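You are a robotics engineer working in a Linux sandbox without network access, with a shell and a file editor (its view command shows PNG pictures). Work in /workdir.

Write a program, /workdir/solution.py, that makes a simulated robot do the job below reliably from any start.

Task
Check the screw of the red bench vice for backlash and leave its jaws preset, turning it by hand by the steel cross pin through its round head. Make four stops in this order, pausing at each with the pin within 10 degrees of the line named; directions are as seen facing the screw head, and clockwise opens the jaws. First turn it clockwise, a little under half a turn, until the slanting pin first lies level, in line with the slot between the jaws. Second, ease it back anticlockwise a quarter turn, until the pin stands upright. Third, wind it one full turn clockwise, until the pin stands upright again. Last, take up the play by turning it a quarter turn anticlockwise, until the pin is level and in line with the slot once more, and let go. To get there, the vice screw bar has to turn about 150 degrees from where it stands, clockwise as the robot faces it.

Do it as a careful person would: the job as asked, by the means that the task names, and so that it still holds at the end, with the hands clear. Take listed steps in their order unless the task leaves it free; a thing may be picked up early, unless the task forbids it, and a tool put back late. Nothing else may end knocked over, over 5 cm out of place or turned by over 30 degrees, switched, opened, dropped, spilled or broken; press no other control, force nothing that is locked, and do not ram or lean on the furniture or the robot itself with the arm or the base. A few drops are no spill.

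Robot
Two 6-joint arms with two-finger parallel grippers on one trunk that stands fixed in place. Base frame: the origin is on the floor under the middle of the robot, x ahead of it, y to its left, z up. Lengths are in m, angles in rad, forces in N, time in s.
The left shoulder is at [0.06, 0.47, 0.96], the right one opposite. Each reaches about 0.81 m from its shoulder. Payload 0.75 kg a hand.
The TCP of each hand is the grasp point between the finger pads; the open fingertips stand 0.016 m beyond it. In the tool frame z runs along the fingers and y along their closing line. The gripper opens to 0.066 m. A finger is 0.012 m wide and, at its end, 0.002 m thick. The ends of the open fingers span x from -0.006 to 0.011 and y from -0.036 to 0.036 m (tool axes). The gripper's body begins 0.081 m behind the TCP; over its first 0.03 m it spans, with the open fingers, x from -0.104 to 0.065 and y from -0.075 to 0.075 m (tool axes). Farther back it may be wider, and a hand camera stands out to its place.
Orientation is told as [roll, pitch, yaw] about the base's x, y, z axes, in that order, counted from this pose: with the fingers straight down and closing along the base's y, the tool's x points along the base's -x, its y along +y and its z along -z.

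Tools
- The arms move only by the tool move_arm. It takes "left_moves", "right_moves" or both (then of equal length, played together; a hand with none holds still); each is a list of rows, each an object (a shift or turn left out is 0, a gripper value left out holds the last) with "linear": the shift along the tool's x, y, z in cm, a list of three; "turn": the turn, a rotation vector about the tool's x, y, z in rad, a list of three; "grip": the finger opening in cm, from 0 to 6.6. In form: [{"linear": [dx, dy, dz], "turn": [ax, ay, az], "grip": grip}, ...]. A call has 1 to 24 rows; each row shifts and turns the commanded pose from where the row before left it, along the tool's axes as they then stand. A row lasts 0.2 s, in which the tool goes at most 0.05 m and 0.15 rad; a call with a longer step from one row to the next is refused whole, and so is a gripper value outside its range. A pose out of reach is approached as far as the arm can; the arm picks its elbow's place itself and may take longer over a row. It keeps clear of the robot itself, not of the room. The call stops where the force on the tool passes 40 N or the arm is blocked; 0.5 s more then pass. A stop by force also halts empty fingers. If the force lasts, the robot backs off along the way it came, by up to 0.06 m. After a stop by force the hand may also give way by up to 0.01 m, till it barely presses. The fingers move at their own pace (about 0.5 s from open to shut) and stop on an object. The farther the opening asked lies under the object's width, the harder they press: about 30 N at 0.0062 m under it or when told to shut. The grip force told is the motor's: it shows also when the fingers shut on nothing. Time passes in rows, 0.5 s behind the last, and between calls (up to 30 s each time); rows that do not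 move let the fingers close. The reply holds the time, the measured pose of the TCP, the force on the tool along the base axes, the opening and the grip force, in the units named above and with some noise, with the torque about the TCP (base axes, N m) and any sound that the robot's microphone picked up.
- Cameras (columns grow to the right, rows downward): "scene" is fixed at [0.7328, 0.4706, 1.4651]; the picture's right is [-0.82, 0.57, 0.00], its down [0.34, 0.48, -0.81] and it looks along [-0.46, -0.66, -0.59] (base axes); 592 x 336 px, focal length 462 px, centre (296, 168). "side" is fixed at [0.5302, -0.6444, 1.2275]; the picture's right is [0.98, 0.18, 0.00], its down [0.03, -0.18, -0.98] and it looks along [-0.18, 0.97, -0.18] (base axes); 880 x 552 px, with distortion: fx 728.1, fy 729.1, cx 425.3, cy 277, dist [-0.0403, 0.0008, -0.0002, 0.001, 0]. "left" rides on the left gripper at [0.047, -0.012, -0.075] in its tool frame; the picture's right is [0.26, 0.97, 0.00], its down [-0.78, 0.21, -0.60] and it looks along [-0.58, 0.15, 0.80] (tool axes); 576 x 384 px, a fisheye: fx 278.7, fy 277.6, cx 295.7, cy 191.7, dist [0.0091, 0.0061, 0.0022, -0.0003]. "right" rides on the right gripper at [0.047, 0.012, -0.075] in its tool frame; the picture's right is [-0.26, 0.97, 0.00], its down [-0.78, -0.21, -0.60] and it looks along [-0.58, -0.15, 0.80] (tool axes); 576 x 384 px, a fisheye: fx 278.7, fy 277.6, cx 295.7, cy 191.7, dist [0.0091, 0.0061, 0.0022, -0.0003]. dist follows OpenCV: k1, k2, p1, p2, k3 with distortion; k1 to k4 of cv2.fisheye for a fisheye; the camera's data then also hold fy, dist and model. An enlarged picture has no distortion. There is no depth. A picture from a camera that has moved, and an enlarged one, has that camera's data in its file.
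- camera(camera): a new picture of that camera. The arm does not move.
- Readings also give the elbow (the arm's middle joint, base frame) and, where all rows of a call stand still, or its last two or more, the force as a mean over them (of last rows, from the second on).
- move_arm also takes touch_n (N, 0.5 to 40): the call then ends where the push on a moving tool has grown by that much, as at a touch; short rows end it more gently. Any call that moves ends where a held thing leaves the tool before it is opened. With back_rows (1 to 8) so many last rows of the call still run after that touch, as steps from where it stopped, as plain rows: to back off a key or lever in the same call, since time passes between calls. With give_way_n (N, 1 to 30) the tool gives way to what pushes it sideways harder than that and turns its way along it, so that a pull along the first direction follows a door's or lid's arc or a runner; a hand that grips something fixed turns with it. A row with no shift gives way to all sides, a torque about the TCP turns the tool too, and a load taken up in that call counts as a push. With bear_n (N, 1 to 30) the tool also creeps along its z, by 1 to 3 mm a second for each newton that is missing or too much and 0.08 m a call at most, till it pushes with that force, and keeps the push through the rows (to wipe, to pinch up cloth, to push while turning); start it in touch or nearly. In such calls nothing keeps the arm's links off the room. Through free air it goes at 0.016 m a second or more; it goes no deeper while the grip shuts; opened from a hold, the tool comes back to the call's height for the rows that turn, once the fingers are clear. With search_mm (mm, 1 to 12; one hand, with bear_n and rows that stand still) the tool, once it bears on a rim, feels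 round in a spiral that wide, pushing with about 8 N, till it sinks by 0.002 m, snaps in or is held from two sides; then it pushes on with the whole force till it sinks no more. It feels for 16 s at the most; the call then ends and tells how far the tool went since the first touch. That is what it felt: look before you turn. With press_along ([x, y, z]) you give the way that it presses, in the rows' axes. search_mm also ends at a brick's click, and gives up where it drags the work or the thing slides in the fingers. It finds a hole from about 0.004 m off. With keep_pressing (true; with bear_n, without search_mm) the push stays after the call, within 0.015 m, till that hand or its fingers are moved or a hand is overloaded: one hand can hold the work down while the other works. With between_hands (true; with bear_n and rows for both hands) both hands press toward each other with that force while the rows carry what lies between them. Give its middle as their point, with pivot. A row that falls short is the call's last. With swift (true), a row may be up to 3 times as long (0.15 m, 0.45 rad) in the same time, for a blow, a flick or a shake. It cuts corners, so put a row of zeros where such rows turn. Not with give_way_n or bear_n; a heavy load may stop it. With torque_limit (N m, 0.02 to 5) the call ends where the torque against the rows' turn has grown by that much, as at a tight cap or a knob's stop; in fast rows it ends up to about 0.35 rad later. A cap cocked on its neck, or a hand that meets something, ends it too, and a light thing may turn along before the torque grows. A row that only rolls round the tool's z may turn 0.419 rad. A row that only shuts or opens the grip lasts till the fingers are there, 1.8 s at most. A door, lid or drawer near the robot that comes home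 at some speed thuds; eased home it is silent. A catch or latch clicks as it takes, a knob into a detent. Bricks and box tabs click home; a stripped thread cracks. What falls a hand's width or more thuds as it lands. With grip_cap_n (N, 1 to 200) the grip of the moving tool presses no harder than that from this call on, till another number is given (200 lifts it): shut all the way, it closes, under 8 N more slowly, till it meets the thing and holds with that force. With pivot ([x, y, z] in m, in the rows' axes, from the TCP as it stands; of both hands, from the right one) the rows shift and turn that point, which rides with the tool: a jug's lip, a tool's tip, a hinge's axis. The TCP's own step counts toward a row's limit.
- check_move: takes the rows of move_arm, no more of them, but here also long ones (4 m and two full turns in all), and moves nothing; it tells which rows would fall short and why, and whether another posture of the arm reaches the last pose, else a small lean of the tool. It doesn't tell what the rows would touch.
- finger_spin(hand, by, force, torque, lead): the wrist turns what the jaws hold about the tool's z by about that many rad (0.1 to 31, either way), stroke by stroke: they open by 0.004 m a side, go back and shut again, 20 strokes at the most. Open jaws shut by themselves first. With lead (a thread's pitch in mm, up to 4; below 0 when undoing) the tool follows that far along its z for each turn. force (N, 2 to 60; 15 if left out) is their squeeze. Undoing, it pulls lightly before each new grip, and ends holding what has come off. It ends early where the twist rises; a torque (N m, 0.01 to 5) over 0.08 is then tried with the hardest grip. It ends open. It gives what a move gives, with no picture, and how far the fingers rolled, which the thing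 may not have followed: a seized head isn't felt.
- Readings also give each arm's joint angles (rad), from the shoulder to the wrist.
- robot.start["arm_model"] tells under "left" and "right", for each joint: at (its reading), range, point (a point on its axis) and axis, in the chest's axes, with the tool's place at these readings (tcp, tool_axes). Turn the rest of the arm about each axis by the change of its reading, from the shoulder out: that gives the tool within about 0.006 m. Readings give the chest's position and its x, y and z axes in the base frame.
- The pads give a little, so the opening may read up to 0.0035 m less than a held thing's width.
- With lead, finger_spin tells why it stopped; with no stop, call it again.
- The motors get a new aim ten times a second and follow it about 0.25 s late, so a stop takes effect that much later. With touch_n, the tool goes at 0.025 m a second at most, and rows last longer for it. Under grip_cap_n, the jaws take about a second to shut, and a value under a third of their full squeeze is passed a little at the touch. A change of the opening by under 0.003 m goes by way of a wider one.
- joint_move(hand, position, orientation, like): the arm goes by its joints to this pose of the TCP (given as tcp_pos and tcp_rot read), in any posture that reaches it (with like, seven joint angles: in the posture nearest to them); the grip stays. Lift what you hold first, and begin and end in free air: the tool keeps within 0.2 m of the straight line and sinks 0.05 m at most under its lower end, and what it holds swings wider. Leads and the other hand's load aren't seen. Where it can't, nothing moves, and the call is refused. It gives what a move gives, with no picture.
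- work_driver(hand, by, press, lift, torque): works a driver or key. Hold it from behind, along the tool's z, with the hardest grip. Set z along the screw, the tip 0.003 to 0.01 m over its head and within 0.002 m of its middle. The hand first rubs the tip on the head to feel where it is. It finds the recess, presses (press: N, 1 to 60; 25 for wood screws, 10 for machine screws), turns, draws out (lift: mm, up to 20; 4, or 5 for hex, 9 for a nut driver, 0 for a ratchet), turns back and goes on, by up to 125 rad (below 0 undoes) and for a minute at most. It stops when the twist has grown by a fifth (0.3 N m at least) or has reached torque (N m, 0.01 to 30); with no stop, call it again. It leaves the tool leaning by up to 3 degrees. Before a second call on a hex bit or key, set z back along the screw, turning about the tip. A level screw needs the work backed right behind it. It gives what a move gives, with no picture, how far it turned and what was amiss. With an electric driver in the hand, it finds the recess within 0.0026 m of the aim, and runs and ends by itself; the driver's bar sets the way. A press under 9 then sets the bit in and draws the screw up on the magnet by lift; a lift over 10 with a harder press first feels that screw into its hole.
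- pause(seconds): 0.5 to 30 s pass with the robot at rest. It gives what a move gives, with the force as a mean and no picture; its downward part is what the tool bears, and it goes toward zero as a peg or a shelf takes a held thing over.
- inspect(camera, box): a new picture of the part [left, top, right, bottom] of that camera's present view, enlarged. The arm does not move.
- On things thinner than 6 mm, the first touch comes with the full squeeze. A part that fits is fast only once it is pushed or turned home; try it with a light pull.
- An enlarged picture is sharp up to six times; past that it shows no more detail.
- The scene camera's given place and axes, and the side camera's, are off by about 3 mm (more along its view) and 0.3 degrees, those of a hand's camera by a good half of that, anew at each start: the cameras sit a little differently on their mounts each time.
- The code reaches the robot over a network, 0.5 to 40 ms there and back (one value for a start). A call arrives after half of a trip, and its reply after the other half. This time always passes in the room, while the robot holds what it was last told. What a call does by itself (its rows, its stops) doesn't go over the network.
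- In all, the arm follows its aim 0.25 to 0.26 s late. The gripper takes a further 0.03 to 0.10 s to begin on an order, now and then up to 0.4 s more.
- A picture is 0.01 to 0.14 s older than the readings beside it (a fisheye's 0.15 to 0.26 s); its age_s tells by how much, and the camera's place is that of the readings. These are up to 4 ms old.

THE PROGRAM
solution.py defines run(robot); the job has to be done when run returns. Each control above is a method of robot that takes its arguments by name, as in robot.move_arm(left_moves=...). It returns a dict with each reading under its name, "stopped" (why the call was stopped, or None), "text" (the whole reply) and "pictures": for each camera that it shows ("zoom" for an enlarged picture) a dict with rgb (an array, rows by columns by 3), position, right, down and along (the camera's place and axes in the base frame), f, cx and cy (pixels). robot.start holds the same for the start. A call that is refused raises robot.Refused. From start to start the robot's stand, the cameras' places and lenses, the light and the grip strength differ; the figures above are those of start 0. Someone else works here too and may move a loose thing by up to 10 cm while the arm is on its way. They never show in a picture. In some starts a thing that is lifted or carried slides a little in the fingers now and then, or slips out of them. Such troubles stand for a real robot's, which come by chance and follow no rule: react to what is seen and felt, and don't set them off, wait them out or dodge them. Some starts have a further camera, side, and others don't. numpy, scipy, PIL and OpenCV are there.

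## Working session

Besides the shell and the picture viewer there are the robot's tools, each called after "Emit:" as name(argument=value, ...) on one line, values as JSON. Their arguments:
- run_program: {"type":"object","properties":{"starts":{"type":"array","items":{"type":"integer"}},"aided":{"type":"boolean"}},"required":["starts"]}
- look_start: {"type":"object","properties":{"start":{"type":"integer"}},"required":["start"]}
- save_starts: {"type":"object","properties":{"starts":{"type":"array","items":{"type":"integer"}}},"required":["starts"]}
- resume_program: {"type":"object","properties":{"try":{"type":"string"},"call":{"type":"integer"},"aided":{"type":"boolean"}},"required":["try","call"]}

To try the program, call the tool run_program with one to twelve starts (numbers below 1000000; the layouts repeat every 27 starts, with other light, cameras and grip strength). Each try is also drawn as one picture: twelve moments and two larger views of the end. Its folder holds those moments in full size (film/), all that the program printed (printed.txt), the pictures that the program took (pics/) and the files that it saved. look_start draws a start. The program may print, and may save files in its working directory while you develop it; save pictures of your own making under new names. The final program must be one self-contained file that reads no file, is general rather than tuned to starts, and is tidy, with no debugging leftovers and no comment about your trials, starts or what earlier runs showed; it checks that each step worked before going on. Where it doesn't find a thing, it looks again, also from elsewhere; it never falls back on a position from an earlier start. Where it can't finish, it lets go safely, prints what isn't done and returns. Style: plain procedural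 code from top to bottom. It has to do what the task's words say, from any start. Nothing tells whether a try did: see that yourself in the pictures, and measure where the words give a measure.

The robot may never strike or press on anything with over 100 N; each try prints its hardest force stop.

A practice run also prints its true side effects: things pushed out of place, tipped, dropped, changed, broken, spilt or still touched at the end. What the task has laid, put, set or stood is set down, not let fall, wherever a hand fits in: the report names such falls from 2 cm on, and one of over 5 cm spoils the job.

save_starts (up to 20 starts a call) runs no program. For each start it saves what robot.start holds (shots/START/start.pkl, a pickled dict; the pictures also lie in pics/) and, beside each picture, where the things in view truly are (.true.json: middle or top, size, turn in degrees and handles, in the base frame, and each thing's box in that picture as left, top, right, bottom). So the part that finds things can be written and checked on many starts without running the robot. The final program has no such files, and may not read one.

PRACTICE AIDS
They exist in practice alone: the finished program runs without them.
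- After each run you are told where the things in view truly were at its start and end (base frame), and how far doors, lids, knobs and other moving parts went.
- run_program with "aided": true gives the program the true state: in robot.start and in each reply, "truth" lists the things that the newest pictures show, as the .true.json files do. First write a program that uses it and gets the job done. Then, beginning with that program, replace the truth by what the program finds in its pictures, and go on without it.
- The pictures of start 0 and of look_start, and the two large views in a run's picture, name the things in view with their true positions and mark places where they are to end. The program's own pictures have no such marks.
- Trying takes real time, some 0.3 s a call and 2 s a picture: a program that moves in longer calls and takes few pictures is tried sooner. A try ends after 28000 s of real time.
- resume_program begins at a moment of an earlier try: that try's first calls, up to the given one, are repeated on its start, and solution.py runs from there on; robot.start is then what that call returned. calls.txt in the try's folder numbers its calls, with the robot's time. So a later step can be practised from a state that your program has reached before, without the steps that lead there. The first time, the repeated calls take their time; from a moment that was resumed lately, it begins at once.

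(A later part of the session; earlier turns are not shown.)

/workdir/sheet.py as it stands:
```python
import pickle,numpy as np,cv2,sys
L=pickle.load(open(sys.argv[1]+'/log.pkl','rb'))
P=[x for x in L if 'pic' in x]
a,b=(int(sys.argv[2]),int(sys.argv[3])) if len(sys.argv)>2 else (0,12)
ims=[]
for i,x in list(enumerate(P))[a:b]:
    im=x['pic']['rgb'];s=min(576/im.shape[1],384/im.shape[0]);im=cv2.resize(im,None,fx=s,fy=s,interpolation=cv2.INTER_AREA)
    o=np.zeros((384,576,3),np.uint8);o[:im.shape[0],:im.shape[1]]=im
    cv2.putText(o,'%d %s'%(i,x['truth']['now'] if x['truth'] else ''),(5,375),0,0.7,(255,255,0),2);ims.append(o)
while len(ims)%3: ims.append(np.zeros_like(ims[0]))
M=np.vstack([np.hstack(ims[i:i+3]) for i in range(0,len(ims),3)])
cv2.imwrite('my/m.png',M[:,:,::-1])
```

Emit:
run_program(starts=[0,1], aided=true)

```text
start 0: the program ran to its end; ended at 87 s after 79 calls; force stops 0; side effects: none; picture: runs/006_start0/film.png
truly, at the start (base frame, m): vice screw bar middle [0.578, 0.03, 0.946], turned to 1470.0 degrees (shut 0.0, open 200.0); vice jaw middle [0.653, 0.03, 0.97], slid to 0.0245 (shut 0.0, open 0.08)
truly, at the end (base frame, m): vice screw bar middle [0.573, 0.03, 0.946], turned to 1800.2 degrees (shut 0.0, open 200.0); vice jaw middle [0.648, 0.03, 0.97], slid to 0.03 (shut 0.0, open 0.08); gauge power button middle [0.743, -0.215, 0.964], slid to -0.0 (shut 0.0, open 0.002)
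truly, parts that move: vice screw bar turns from 0 (shut) to 200 (open) degrees: 1470 at the start, 1469.4 to 1888.1 on the way, 1800.2 at the end; vice jaw slides from 0 (shut) to 80 (open) mm: 24.5 at the start, 24.5 to 31.5 on the way, 30 at the end; gauge power button slides from 0 (shut) to 2 (open) mm: -0 at the start, -0 to -0 on the way, -0 at the end; left bench drawer slides from 0 (shut) to 415 (open) mm: 0 at the start, 0 to 0 on the way, 0 at the end
 F [14.3, -19.1, -8.9] T [0.13, 0.17, -0.29] gap 0.0655 0.0 
reach t 57.4 err [-0.8 -0.4  1.4] [-0.1  0.2 -0. ] q [  59.   47.    0.   77. -118.   70.  -64.] F [11.4, -18.1, -8.0] T [0.09, 0.2, -0.3] gap 0.0655 0.1 
   truth 1729.2 [[0.572, 0.03, 0.946]]
swing t 63.6 err [-0.8  0.5  3.5] [ 0.  -0.3  0.2] q [ 59.  47.   0.  77. -92.  61. 105.] F [3.5, -8.9, -5.1] T [0.02, -0.06, 0.33] gap 0.0655 0.0 
reach t 64.3 err [-0.9 -1.   2.7] [-0.3 -0.2 -0.3] q [ 59.  47.   0.  77. -92.  61. 105.] F [2.1, -6.9, -4.0] T [0.12, -0.19, 0.24] gap 0.0655 0.0 
   truth 1729.2 [[0.572, 0.03, 0.946]]
   seen [-3.2  0.6  4. ] [0. 1. 1.] 0.41
reach t 66.4 err [-0.5 -1.1 11.9] [-1.3 -0.3 -0.3] q [ 57.  50.   0.  70. -92.  61. 102.] F [-11.1, 17.2, 4.8] T [-0.1, 0.14, -0.31] gap 0.0655 0.0 
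reach t 67.1 err [ 0.6 -0.8  1.2] [-0.   0.1  0.1] q [ 57.  52.   0.  69. -91.  62. 101.] F [-12.1, 17.9, 4.7] T [-0.03, 0.07, -0.37] gap 0.0655 0.1 
reach t 68.1 err [-1.1  2.2 -0.5] [0.  0.  0.4] q [ 55.  54.   0.  65. -91.  60.  99.] F [-13.8, 17.8, 4.7] T [0.13, -0.2, 0.22] gap 0.0655 0.0 
reach t 68.8 err [ 0.5  0.1 -0.7] [ 0.2 -0.1  0.1] q [ 55.  54.   0.  65. -92.  60.  99.] F [-14.1, 18.0, 4.2] T [0.04, -0.02, 0.36] gap 0.0655 0.0 
   truth 1729.2 [[0.572, 0.03, 0.946]]
close t 71.0 err [ 0.1 -1.3 -0.9] [-0.7  0.1 -0.3] q [ 55.  54.   0.  65. -92.  59.  99.] F [-9.8, 11.4, 4.0] T [-0.24, 0.25, -0.31] gap 0.0099 29.9 
   truth 1729.3 [[0.572, 0.03, 0.946]]
crank t 76.5 err [ 2.5 -2.4  6.6] [-1.5 -1.4 -0.6] q [  55.   54.    0.   64. -118.   71.  -48.] F [2.7, -4.2, 4.8] T [-0.4, -0.28, 0.38] gap 0.01 30.5 
   truth 1888.1 [[0.57, 0.03, 0.946]]
crank t 80.5 err [3.6 0.6 4.7] [ 0.2 -0.5  0.2] q [ 54.  54.   0.  64. -98.  73.  32.] F [-2.1, 0.4, 4.1] T [0.18, -0.12, 0.27] gap 0.0099 29.8 
   truth 1800.2 [[0.571, 0.03, 0.946]]
open t 82.7 err [ 0.  -1.  -1.2] [-0.3  0.2 -0.2] q [ 54.  54.   0.  64. -98.  73.  33.] F [4.0, -4.4, 3.5] T [-0.01, 0.02, 0.24] gap 0.0659 0.1 
   truth 1800.2 [[0.571, 0.03, 0.946]]
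reach t 84.4 err [  1.4  -1.  -14.4] [ 0.9  0.8 -0.2] q [ 56.  54.   0.  67. -98.  74.  34.] F [10.1, -15.0, -5.2] T [0.03, 0.11, -0.34] gap 0.0659 0.0 
reach t 85.3 err [-0.9 -0.8 -6.5] [ 0.8  0.2 -0.1] q [ 60.  50.   0.  74. -97.  78.  37.] F [11.0, -18.0, -8.8] T [0.02, 0.14, -0.34] gap 0.0659 0.1 
reach t 86.1 err [-1.6  0.8  0.5] [0.3 0.  0.2] q [ 60.  49.   0.  75. -96.  78.  37.] F [9.8, -16.1, -8.5] T [0.05, -0.22, 0.16] gap 0.0659 0.1 
   truth 1800.2 [[0.571, 0.03, 0.946]]

start 1: the program ran to its end; ended at 70 s after 59 calls; force stops 0; side effects: none; picture: runs/006_start1/film.png
truly, at the start (base frame, m): vice screw bar middle [0.578, -0.02, 0.946], turned to 1470.0 degrees (shut 0.0, open 200.0); vice jaw middle [0.653, -0.02, 0.97], slid to 0.0245 (shut 0.0, open 0.08)
truly, at the end (base frame, m): vice screw bar middle [0.573, -0.02, 0.946], turned to 1805.2 degrees (shut 0.0, open 200.0); vice jaw middle [0.647, -0.02, 0.97], slid to 0.0301 (shut 0.0, open 0.08); gauge power button middle [0.743, -0.265, 0.964], slid to -0.0 (shut 0.0, open 0.002); length gauge middle [0.768, -0.383, 0.95], turned -90.0 degrees
truly, parts that move: vice screw bar turns from 0 (shut) to 200 (open) degrees: 1470 at the start, 1470 to 1893.1 on the way, 1805.2 at the end; vice jaw slides from 0 (shut) to 80 (open) mm: 24.5 at the start, 24.5 to 31.6 on the way, 30.1 at the end; gauge power button slides from 0 (shut) to 2 (open) mm: -0 at the start, -0 to -0 on the way, -0 at the end; left bench drawer slides from 0 (shut) to 415 (open) mm: 0 at the start, 0 to 0 on the way, 0 at the end
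6 -21.9] [-1.3  1.2  0. ] q [ 56.  54.   0.  66. -92.  57.  98.] F [14.3, 19.2, -8.3] T [0.12, 0.24, 0.21] gap 0.0661 0.1 
reach t 38.7 err [-0.1  0.5  1.2] [-0.3 -0.2 -0.1] q [ 60.  49.   0.  73. -93.  60. 101.] F [12.4, 18.7, -8.2] T [0.15, 0.36, 0.3] gap 0.0661 0.1 
   truth 1693.6 [[0.573, -0.02, 0.946]]
swing t 44.9 err [-1.8 -1.3  2.8] [ 1.1 -0.2 -0.1] q [  60.   48.    0.   74. -120.   68.  -65.] F [6.8, 13.4, -7.4] T [0.18, -0.15, -0.36] gap 0.0661 0.0 
reach t 45.6 err [-1.7  1.1  2.1] [-0.7 -0.   0.2] q [  60.   48.    0.   74. -120.   68.  -67.] F [-5.4, -6.7, -4.7] T [0.07, -0.36, -0.21] gap 0.0661 0.0 
   truth 1693.6 [[0.573, -0.02, 0.946]]
   seen [2.8 0.1 1.5] [ 0.  1. -1.] 0.37
reach t 47.8 err [-0.5 -2.  16.5] [ 1.  -0.8 -0.1] q [  57.   50.    0.   69. -122.   66.  -66.] F [-12.8, -16.8, 4.6] T [0.14, -0.14, -0.38] gap 0.0661 0.1 
reach t 48.5 err [ 1.  -0.6  1.2] [ 0.3 -0.1 -0.1] q [  57.   52.    0.   69. -122.   65.  -66.] F [-11.7, -16.6, 5.2] T [-0.01, -0.23, -0.1] gap 0.0661 0.1 
reach t 49.4 err [-2.   1.5 -1.1] [ 0.   0.3 -0. ] q [  55.   55.    0.   63. -122.   62.  -68.] F [-13.6, -18.4, 5.0] T [0.16, -0.21, -0.28] gap 0.0661 0.0 
reach t 50.2 err [1.4 0.8 0.6] [-0.2 -0.2  0.3] q [  55.   55.    0.   63. -123.   62.  -67.] F [-4.7, -5.9, 3.6] T [0.14, -0.16, -0.34] gap 0.0661 0.1 
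   truth 1693.6 [[0.573, -0.02, 0.946]]
close t 52.4 err [ 0.5 -0.4  0. ] [ 0.1 -0.1 -0.1] q [  55.   55.    0.   63. -123.   62.  -67.] F [-6.5, -7.8, 2.9] T [0.08, -0.15, -0.18] gap 0.0099 22.1 
   truth 1690.7 [[0.573, -0.02, 0.946]]
crank t 59.5 err [ 4.  -1.9 -0.7] [-0.9 -0.4 -0.3] q [ 55.  55.   0.  63. -96.  52. 117.] F [-5.7, -4.6, 2.3] T [-0.01, -0.11, -0.33] gap 0.0094 22.4 
   truth 1893.1 [[0.569, -0.02, 0.946]]
crank t 63.5 err [ 2.5 -2.  -2.4] [ 1.2  0.  -0.4] q [  55.   55.    0.   63. -100.   69.   33.] F [-7.5, -8.5, 3.1] T [0.36, 0.3, 0.23] gap 0.0094 21.6 
   truth 1805.2 [[0.571, -0.02, 0.946]]
open t 65.7 err [0.4 0.9 1.1] [-1.4 -0.1  0.4] q [  55.   55.    0.   63. -101.   69.   32.] F [-5.7, -6.8, 3.2] T [0.03, -0.04, -0.39] gap 0.0661 0.0 
   truth 1805.2 [[0.571, -0.02, 0.946]]
reach t 67.6 err [  2.2   0.8 -19.1] [-1.6  0.9  0.5] q [  56.   54.    0.   66. -101.   70.   34.] F [13.8, 19.9, -9.0] T [-0.01, 0.23, 0.42] gap 0.0661 0.1 
reach t 68.7 err [-0.6  1.5  1.2] [-0.2 -0.  -0.1] q [  60.   49.    0.   74. -100.   74.   36.] F [11.3, 18.0, -7.7] T [-0.05, 0.17, 0.48] gap 0.0661 0.0 
   truth 1805.2 [[0.571, -0.02, 0.946]]
```

```bash
cd /workdir; cut -c1-165 runs/006_start0/printed.txt | head -52; echo; cut -c1-165 runs/006_start1/printed.txt | head -36; python3 sheet.py runs/006_start1 0 15
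```

```text
play t 7.9 err [-0.6 -0.2  2.4] [-0.5  0.1  0.3] q [  70.   46.    0.   85. -103.   76.  -47.] F [-3.3, 10.6, 4.9] T [-0.05, 0.1, 0.0] gap 0.0659 0.1 
reach t 8.6 err [ 0.3 -0.9  3.4] [-0.3 -0.2 -0.1] q [  70.   46.    0.   85. -103.   75.  -47.] F [-1.6, 2.0, 4.9] T [0.03, -0.14, 0.34] gap 0.0659 0.1 
   truth 1470.0 [[0.576, 0.03, 0.946]]
reach t 11.8 err [-2.1 -1.2 -3.8] [ 1.2  0.4 -0.4] q [  59.   49.    0.   76. -107.   77.    7.] F [-10.3, 16.2, 5.3] T [0.07, 0.03, -0.22] gap 0.0659 0.1 
reach t 12.5 err [ 0.2  0.2 -1.7] [ 0.   0.1 -0.1] q [  59.   49.    0.   75. -107.   77.    8.] F [-9.4, 16.2, 4.0] T [0.01, 0.21, -0.27] gap 0.0659 0.0 
   truth 1470.0 [[0.576, 0.03, 0.946]]
   seen [-3.3 -0.8 -0. ] [ 0. 13. -3.] 0.41
reach t 14.8 err [-0.2  1.1  1.1] [-0.3  0.1  0.4] q [  56.   50.    0.   74. -108.   75.   12.] F [-11.8, 16.0, 4.6] T [-0.02, -0.06, 0.32] gap 0.0659 0.0 
reach t 15.7 err [-0.2 -0.2 -0. ] [-0.4  0.1 -0.1] q [  54.   52.    0.   69. -109.   72.   10.] F [-14.1, 17.6, 4.5] T [-0.11, -0.07, 0.35] gap 0.0659 0.0 
   truth 1470.0 [[0.576, 0.03, 0.946]]
close t 17.9 err [ 0.  -1.1  0.9] [-0.  -0.3 -0.1] q [  54.   53.    0.   68. -109.   72.   10.] F [-16.5, 19.4, 5.6] T [0.03, 0.1, -0.45] gap 0.0096 30.1 
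   truth 1469.4 [[0.577, 0.03, 0.946]]
crank t 23.3 err [ 1.  -5.1  0.4] [-1.8  0.2 -1.1] q [  54.   53.    0.   68. -123.   50. -131.] F [15.6, -16.6, -0.6] T [-0.44, -0.31, 0.14] gap 0.0104 29.5 
   truth 1618.3 [[0.574, 0.03, 0.946]]
crank t 27.2 err [ 1.1 -4.4  1.1] [ 0.2 -0.5 -1. ] q [  54.   53.    0.   68. -123.   68.  -45.] F [-1.3, 4.3, 5.0] T [-0.02, 0.11, -0.36] gap 0.0098 29.6 
   truth 1529.7 [[0.576, 0.03, 0.946]]
open t 29.4 err [ 0.1  2.1 -0.1] [-0.3  0.   0.7] q [  54.   53.    0.   68. -122.   69.  -45.] F [-4.8, 7.1, 4.5] T [0.07, 0.26, -0.26] gap 0.0661 0.0 
   truth 1529.7 [[0.576, 0.03, 0.946]]
reach t 31.2 err [  3.9   0.3 -18.5] [1.3 1.1 0.2] q [  55.   53.    0.   71. -122.   70.  -44.] F [13.2, -16.2, -6.9] T [0.13, 0.14, -0.33] gap 0.0661 0.1 
reach t 32.3 err [-0.1  0.3 -2.4] [ 0.4 -0.2 -0.1] q [  58.   48.    0.   79. -121.   75.  -42.] F [11.8, -16.4, -9.0] T [0.16, 0.13, -0.31] gap 0.0661 0.0 
   truth 1529.7 [[0.576, 0.03, 0.946]]
swing t 38.5 err [-1.9  1.9 -0.4] [0.3 0.2 0.4] q [  58.   47.    0.   79. -100.   57.  129.] F [5.0, -7.9, -7.2] T [0.0, -0.03, 0.33] gap 0.0661 0.1 
reach t 39.2 err [-1.7 -0.   0.8] [-0.2 -0.  -0.1] q [  58.   47.    0.   79. -100.   57.  130.] F [-2.0, 3.0, -4.1] T [0.0, -0.05, 0.26] gap 0.0661 0.0 
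   truth 1529.7 [[0.576, 0.03, 0.946]]
   seen [-3.2  2.1  1.7] [ 0. -1. -5.] 0.35
reach t 41.4 err [-0.6 -1.3 19.9] [-1.4 -0.9 -0.5] q [ 56.  48.   0.  73. -95.  54. 123.] F [-14.1, 17.2, 3.6] T [0.08, -0.2, 0.18] gap 0.0661 0.1 
reach t 42.1 err [-0.1 -1.2 -1.3] [ 0.   0.3 -0.4] q [ 56.  50.   0.  72. -94.  54. 122.] F [-11.7, 17.9, 5.3] T [-0.07, 0.09, -0.38] gap 0.0661 0.1 
reach t 43.0 err [0.5 0.8 0.3] [ 0.  -0.2  0.5] q [ 54.  53.   0.  66. -94.  53. 119.] F [-14.5, 18.1, 4.5] T [0.11, -0.22, 0.2] gap 0.0661 0.0 
   truth 1529.7 [[0.576, 0.03, 0.946]]
close t 45.2 err [-0.2 -1.2 -0.1] [ 0.4 -0.1 -0.2] q [ 54.  53.   0.  66. -94.  53. 119.] F [-14.0, 18.5, 5.6] T [0.05, 0.02, -0.47] gap 0.0095 29.2 
   truth 1530.9 [[0.575, 0.03, 0.946]]
crank t 52.2 err [ 0.1 -4.2  7. ] [-1.  -1.3  0. ] q [  54.   53.    0.   65. -121.   65.  -66.] F [4.3, -6.9, 4.2] T [-0.3, -0.31, 0.29] gap 0.0095 30.3 
   truth 1729.2 [[0.572, 0.03, 0.946]]
open t 54.4 err [ 2.3  4.4 -4.6] [0.4 0.7 0.6] q [  54.   53.    0.   66. -120.   65.  -67.] F [-6.9, 9.4, 5.4] T [0.05, -0.04, -0.11] gap 0.0655 0.1 
   truth 1729.2 [[0.572, 0.03, 0.946]]
reach t 56.2 err [  2.4  -0.  -24.1] [2.  1.3 0.1] q [  55.   53.    0.   70. -120.   66.  -66.] F [14.3, -19.1, -8.9] T [0.13, 0.17, -0.29] gap 0.0655 0.0 
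reach t 57.4 err [-0.8 -0.4  1.4] [-0.1  0.2 -0. ] q [  59.   47.    0.   77. -118.   70.  -64.] F [11.4, -18.1, -8.0] T [0.09, 0.2, -0.3] gap 0.0655 0.1 
   truth 1729.2 [[0.572, 0.03, 0.946]]
swing t 63.6 err [-0.8  0.5  3.5] [ 0.  -0.3  0.2] q [ 59.  47.   0.  77. -92.  61. 105.] F [3.5, -8.9, -5.1] T [0.02, -0.06, 0.33] gap 0.0655 0.0 
reach t 64.3 err [-0.9 -1.   2.7] [-0.3 -0.2 -0.3] q [ 59.  47.   0.  77. -92.  61. 105.] F [2.1, -6.9, -4.0] T [0.12, -0.19, 0.24] gap 0.0655 0.0 
   truth 1729.2 [[0.572, 0.03, 0.946]]
   seen [-3.2  0.6  4. ] [0. 1. 1.] 0.41
reach t 66.4 err [-0.5 -1.1 11.9] [-1.3 -0.3 -0.3] q [ 57.  50.   0.  70. -92.  61. 102.] F [-11.1, 17.2, 4.8] T [-0.1, 0.14, -0.31] gap 0.0655 0.0 
reach t 67.1 err [ 0.6 -0.8  1.2] [-0.   0.1  0.1] q [ 57.  52.   0.  69. -91.  62. 101.] F [-12.1, 17.9, 4.7] T [-0.03, 0.07, -0.37] gap 0.0655 0.1 
reach t 68.1 err [-1.1  2.2 -0.5] [0.  0.  0.4] q [ 55.  54.   0.  65. -91.  60.  99.] F [-13.8, 17.8, 4.7] T [0.13, -0.2, 0.22] gap 0.0655 0.0 
reach t 68.8 err [ 0.5  0.1 -0.7] [ 0.2 -0.1  0.1] q [ 55.  54.   0.  65. -92.  60.  99.] F [-14.1, 18.0, 4.2] T [0.04, -0.02, 0.36] gap 0.0655 0.0 
   truth 1729.2 [[0.572, 0.03, 0.946]]
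close t 71.0 err [ 0.1 -1.3 -0.9] [-0.7  0.1 -0.3] q [ 55.  54.   0.  65. -92.  59.  99.] F [-9.8, 11.4, 4.0] T [-0.24, 0.25, -0.31] gap 0.0099 29.9 
   truth 1729.3 [[0.572, 0.03, 0.946]]
crank t 76.5 err [ 2.5 -2.4  6.6] [-1.5 -1.4 -0.6] q [  55.   54.    0.   64. -118.   71.  -48.] F [2.7, -4.2, 4.8] T [-0.4, -0.28, 0.38] gap 0.01 30.5 
   truth 1888.1 [[0.57, 0.03, 0.946]]
crank t 80.5 err [3.6 0.6 4.7] [ 0.2 -0.5  0.2] q [ 54.  54.   0.  64. -98.  73.  32.] F [-2.1, 0.4, 4.1] T [0.18, -0.12, 0.27] gap 0.0099 29.8 

play t 8.1 err [-1.7  0.5  1.7] [ 0.5  0.1 -0.1] q [  68.   45.    0.   79. -103.   72.  -53.] F [-5.7, -13.0, 2.9] T [0.04, -0.13, -0.15] gap 0.0659 0.0 
reach t 8.8 err [-0.3 -0.5  1.6] [-0.2  0.1 -0.2] q [  68.   45.    0.   79. -103.   72.  -54.] F [-7.5, -14.7, 3.3] T [0.08, -0.22, -0.38] gap 0.0659 0.1 
   truth 1470.0 [[0.576, -0.02, 0.946]]
reach t 12.1 err [-1.5 -0.6 -2.4] [0.4 0.2 0.1] q [  59.   50.    0.   72. -121.   60. -107.] F [-11.6, -16.6, 4.8] T [0.18, -0.14, -0.38] gap 0.0659 0.0 
reach t 12.8 err [-0.5  1.2 -0. ] [-0.2 -0.   0.1] q [  59.   50.    0.   72. -121.   60. -108.] F [-11.3, -16.7, 4.0] T [0.11, -0.26, -0.29] gap 0.0659 0.1 
   truth 1470.0 [[0.576, -0.02, 0.946]]
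   seen [2.6 1.1 0.8] [0. 1. 3.] 0.36
reach t 15.2 err [0.8 1.2 1.1] [-0.7 -0.1  0. ] q [  57.   52.    0.   67. -121.   56. -107.] F [-12.8, -18.0, 3.9] T [0.1, -0.27, -0.28] gap 0.0659 0.1 
reach t 16.1 err [ 0.4 -0.1 -0.7] [ 0.4  0.1 -0. ] q [  55.   55.    0.   61. -121.   53. -108.] F [-13.9, -18.7, 4.9] T [0.04, -0.33, -0.23] gap 0.0659 0.1 
   truth 1470.0 [[0.576, -0.02, 0.946]]
close t 18.3 err [ 0.   0.6 -1.1] [-0.   0.1  0.1] q [  55.   55.    0.   61. -121.   52. -108.] F [-13.9, -17.9, 4.1] T [0.0, -0.26, -0.07] gap 0.0099 21.8 
   truth 1470.8 [[0.576, -0.02, 0.946]]
crank t 23.7 err [ 0.8 -1.6  0.4] [ 0.2 -0.4 -1.1] q [ 55.  55.   0.  61. -99.  70.  30.] F [-12.7, -5.7, 4.4] T [-0.12, -0.5, -0.37] gap 0.0099 22.1 
   truth 1621.2 [[0.574, -0.02, 0.946]]
crank t 27.7 err [ 0.4  0.8 -0.5] [ 0.9  0.1 -0.2] q [  55.   55.    0.   61. -118.   65.  -51.] F [-10.1, -6.7, 3.6] T [0.12, -0.06, -0.51] gap 0.0099 22.1 
   truth 1531.1 [[0.575, -0.02, 0.946]]
crank t 33.5 err [ 3.4 -0.9 -2. ] [-0.1 -0.3 -0.4] q [ 55.  55.   0.  61. -92.  56.  95.] F [-5.4, -3.1, 1.5] T [-0.06, -0.2, -0.21] gap 0.0102 22.0 
   truth 1693.6 [[0.573, -0.02, 0.946]]
open t 35.7 err [ 0.1  1.2 -1.3] [0.  0.3 0.4] q [ 55.  55.   0.  61. -92.  56.  95.] F [-6.4, -8.9, 1.4] T [-0.01, -0.09, 0.15] gap 0.0661 0.1 
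   truth 1693.6 [[0.573, -0.02, 0.946]]
reach t 37.5 err [ -0.3  -1.6 -21.9] [-1.3  1.2  0. ] q [ 56.  54.   0.  66. -92.  57.  98.] F [14.3, 19.2, -8.3] T [0.12, 0.24, 0.21] gap 0.0661 0.1 
reach t 38.7 err [-0.1  0.5  1.2] [-0.3 -0.2 -0.1] q [ 60.  49.   0.  73. -93.  60. 101.] F [12.4, 18.7, -8.2] T [0.15, 0.36, 0.3] gap 0.0661 0.1 
   truth 1693.6 [[0.573, -0.02, 0.946]]
swing t 44.9 err [-1.8 -1.3  2.8] [ 1.1 -0.2 -0.1] q [  60.   48.    0.   74. -120.   68.  -65.] F [6.8, 13.4, -7.4] T [0.18, -0.15, -0.36] gap 0.0661 0.0 
reach t 45.6 err [-1.7  1.1  2.1] [-0.7 -0.   0.2] q [  60.   48.    0.   74. -120.   68.  -67.] F [-5.4, -6.7, -4.7] T [0.07, -0.36, -0.21] gap 0.0661 0.0 
   truth 1693.6 [[0.573, -0.02, 0.946]]
   seen [2.8 0.1 1.5] [ 0.  1. -1.] 0.37
reach t 47.8 err [-0.5 -2.  16.5] [ 1.  -0.8 -0.1] q [  57.   50.    0.   69. -122.   66.  -66.] F [-12.8, -16.8, 4.6] T [0.14, -0.14, -0.38] gap 0.0661 0.1 
reach t 48.5 err [ 1.  -0.6  1.2] [ 0.3 -0.1 -0.1] q [  57.   52.    0.   69. -122.   65.  -66.] F [-11.7, -16.6, 5.2] T [-0.01, -0.23, -0.1] gap 0.0661 0.1 
reach t 49.4 err [-2.   1.5 -1.1] [ 0.   0.3 -0. ] q [  55.   55.    0.   63. -122.   62.  -68.] F [-13.6, -18.4, 5.0] T [0.16, -0.21, -0.28] gap 0.0661 0.0 
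reach t 50.2 err [1.4 0.8 0.6] [-0.2 -0.2  0.3] q [  55.   55.    0.   63. -123.   62.  -67.] F [-4.7, -5.9, 3.6] T [0.14, -0.16, -0.34] gap 0.0661 0.1 
   truth 1693.6 [[0.573, -0.02, 0.946]]
close t 52.4 err [ 0.5 -0.4  0. ] [ 0.1 -0.1 -0.1] q [  55.   55.    0.   63. -123.   62.  -67.] F [-6.5, -7.8, 2.9] T [0.08, -0.15, -0.18] gap 0.0099 22.1 
   truth 1690.7 [[0.573, -0.02, 0.946]]
crank t 59.5 err [ 4.  -1.9 -0.7] [-0.9 -0.4 -0.3] q [ 55.  55.   0.  63. -96.  52. 117.] F [-5.7, -4.6, 2.3] T [-0.01, -0.11, -0.33] gap 0.0094 22.4 
   truth 1893.1 [[0.569, -0.02, 0.946]]
```

View /workdir/my/m.png

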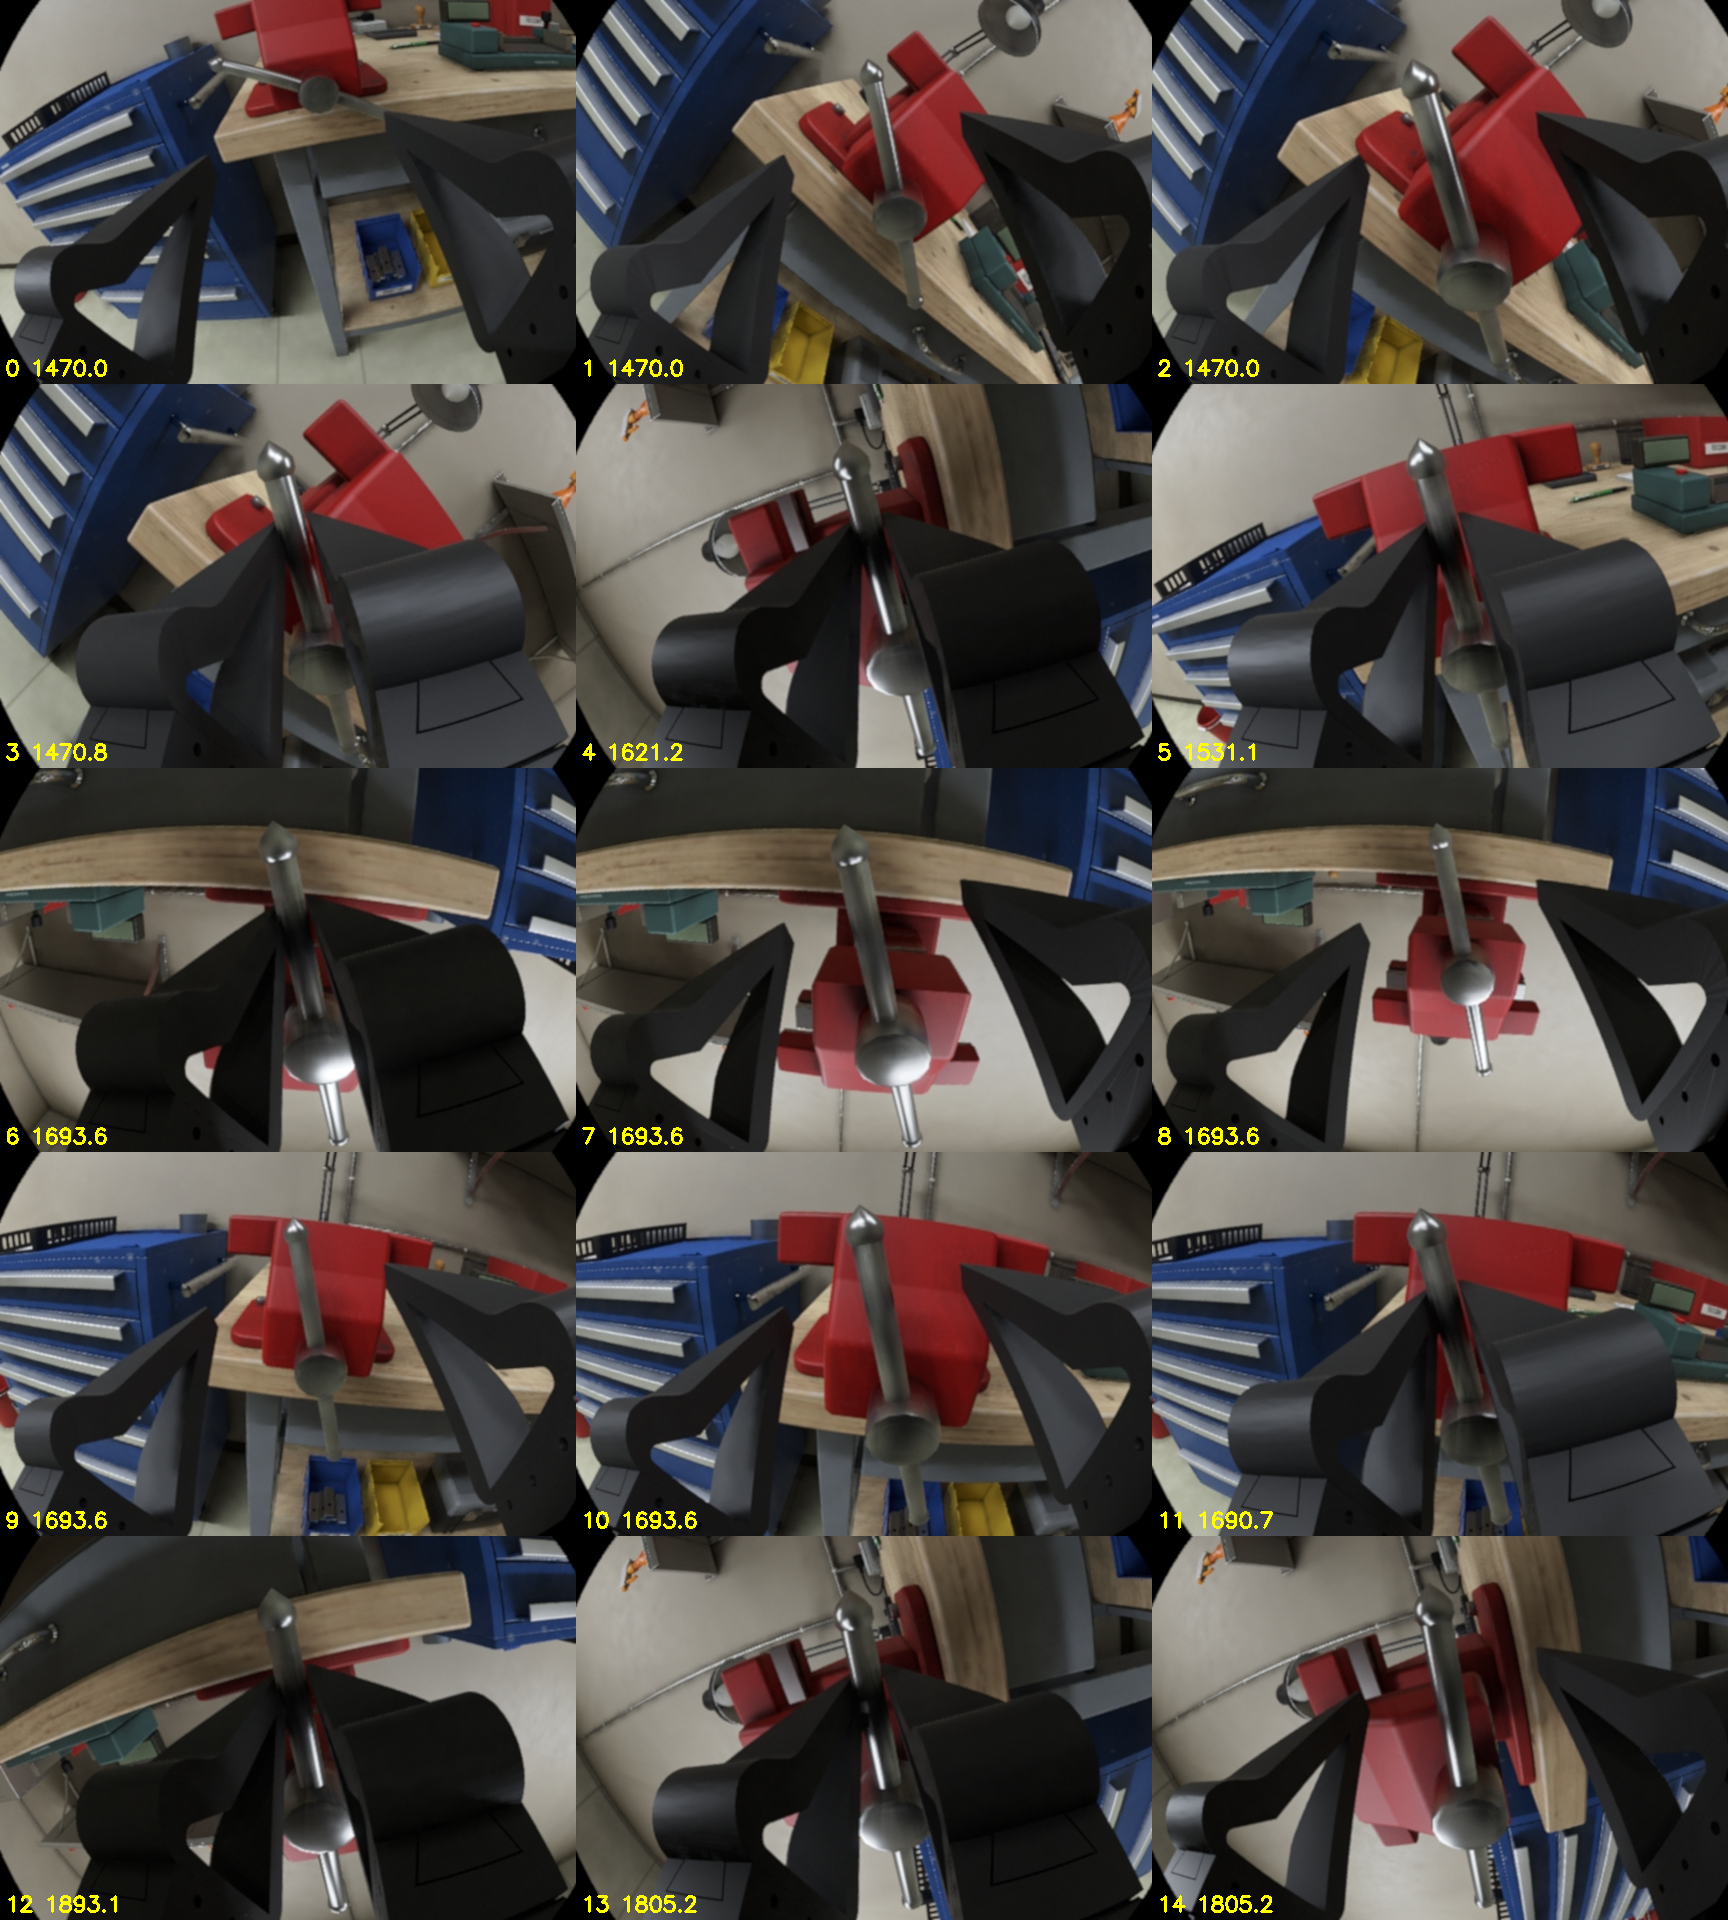

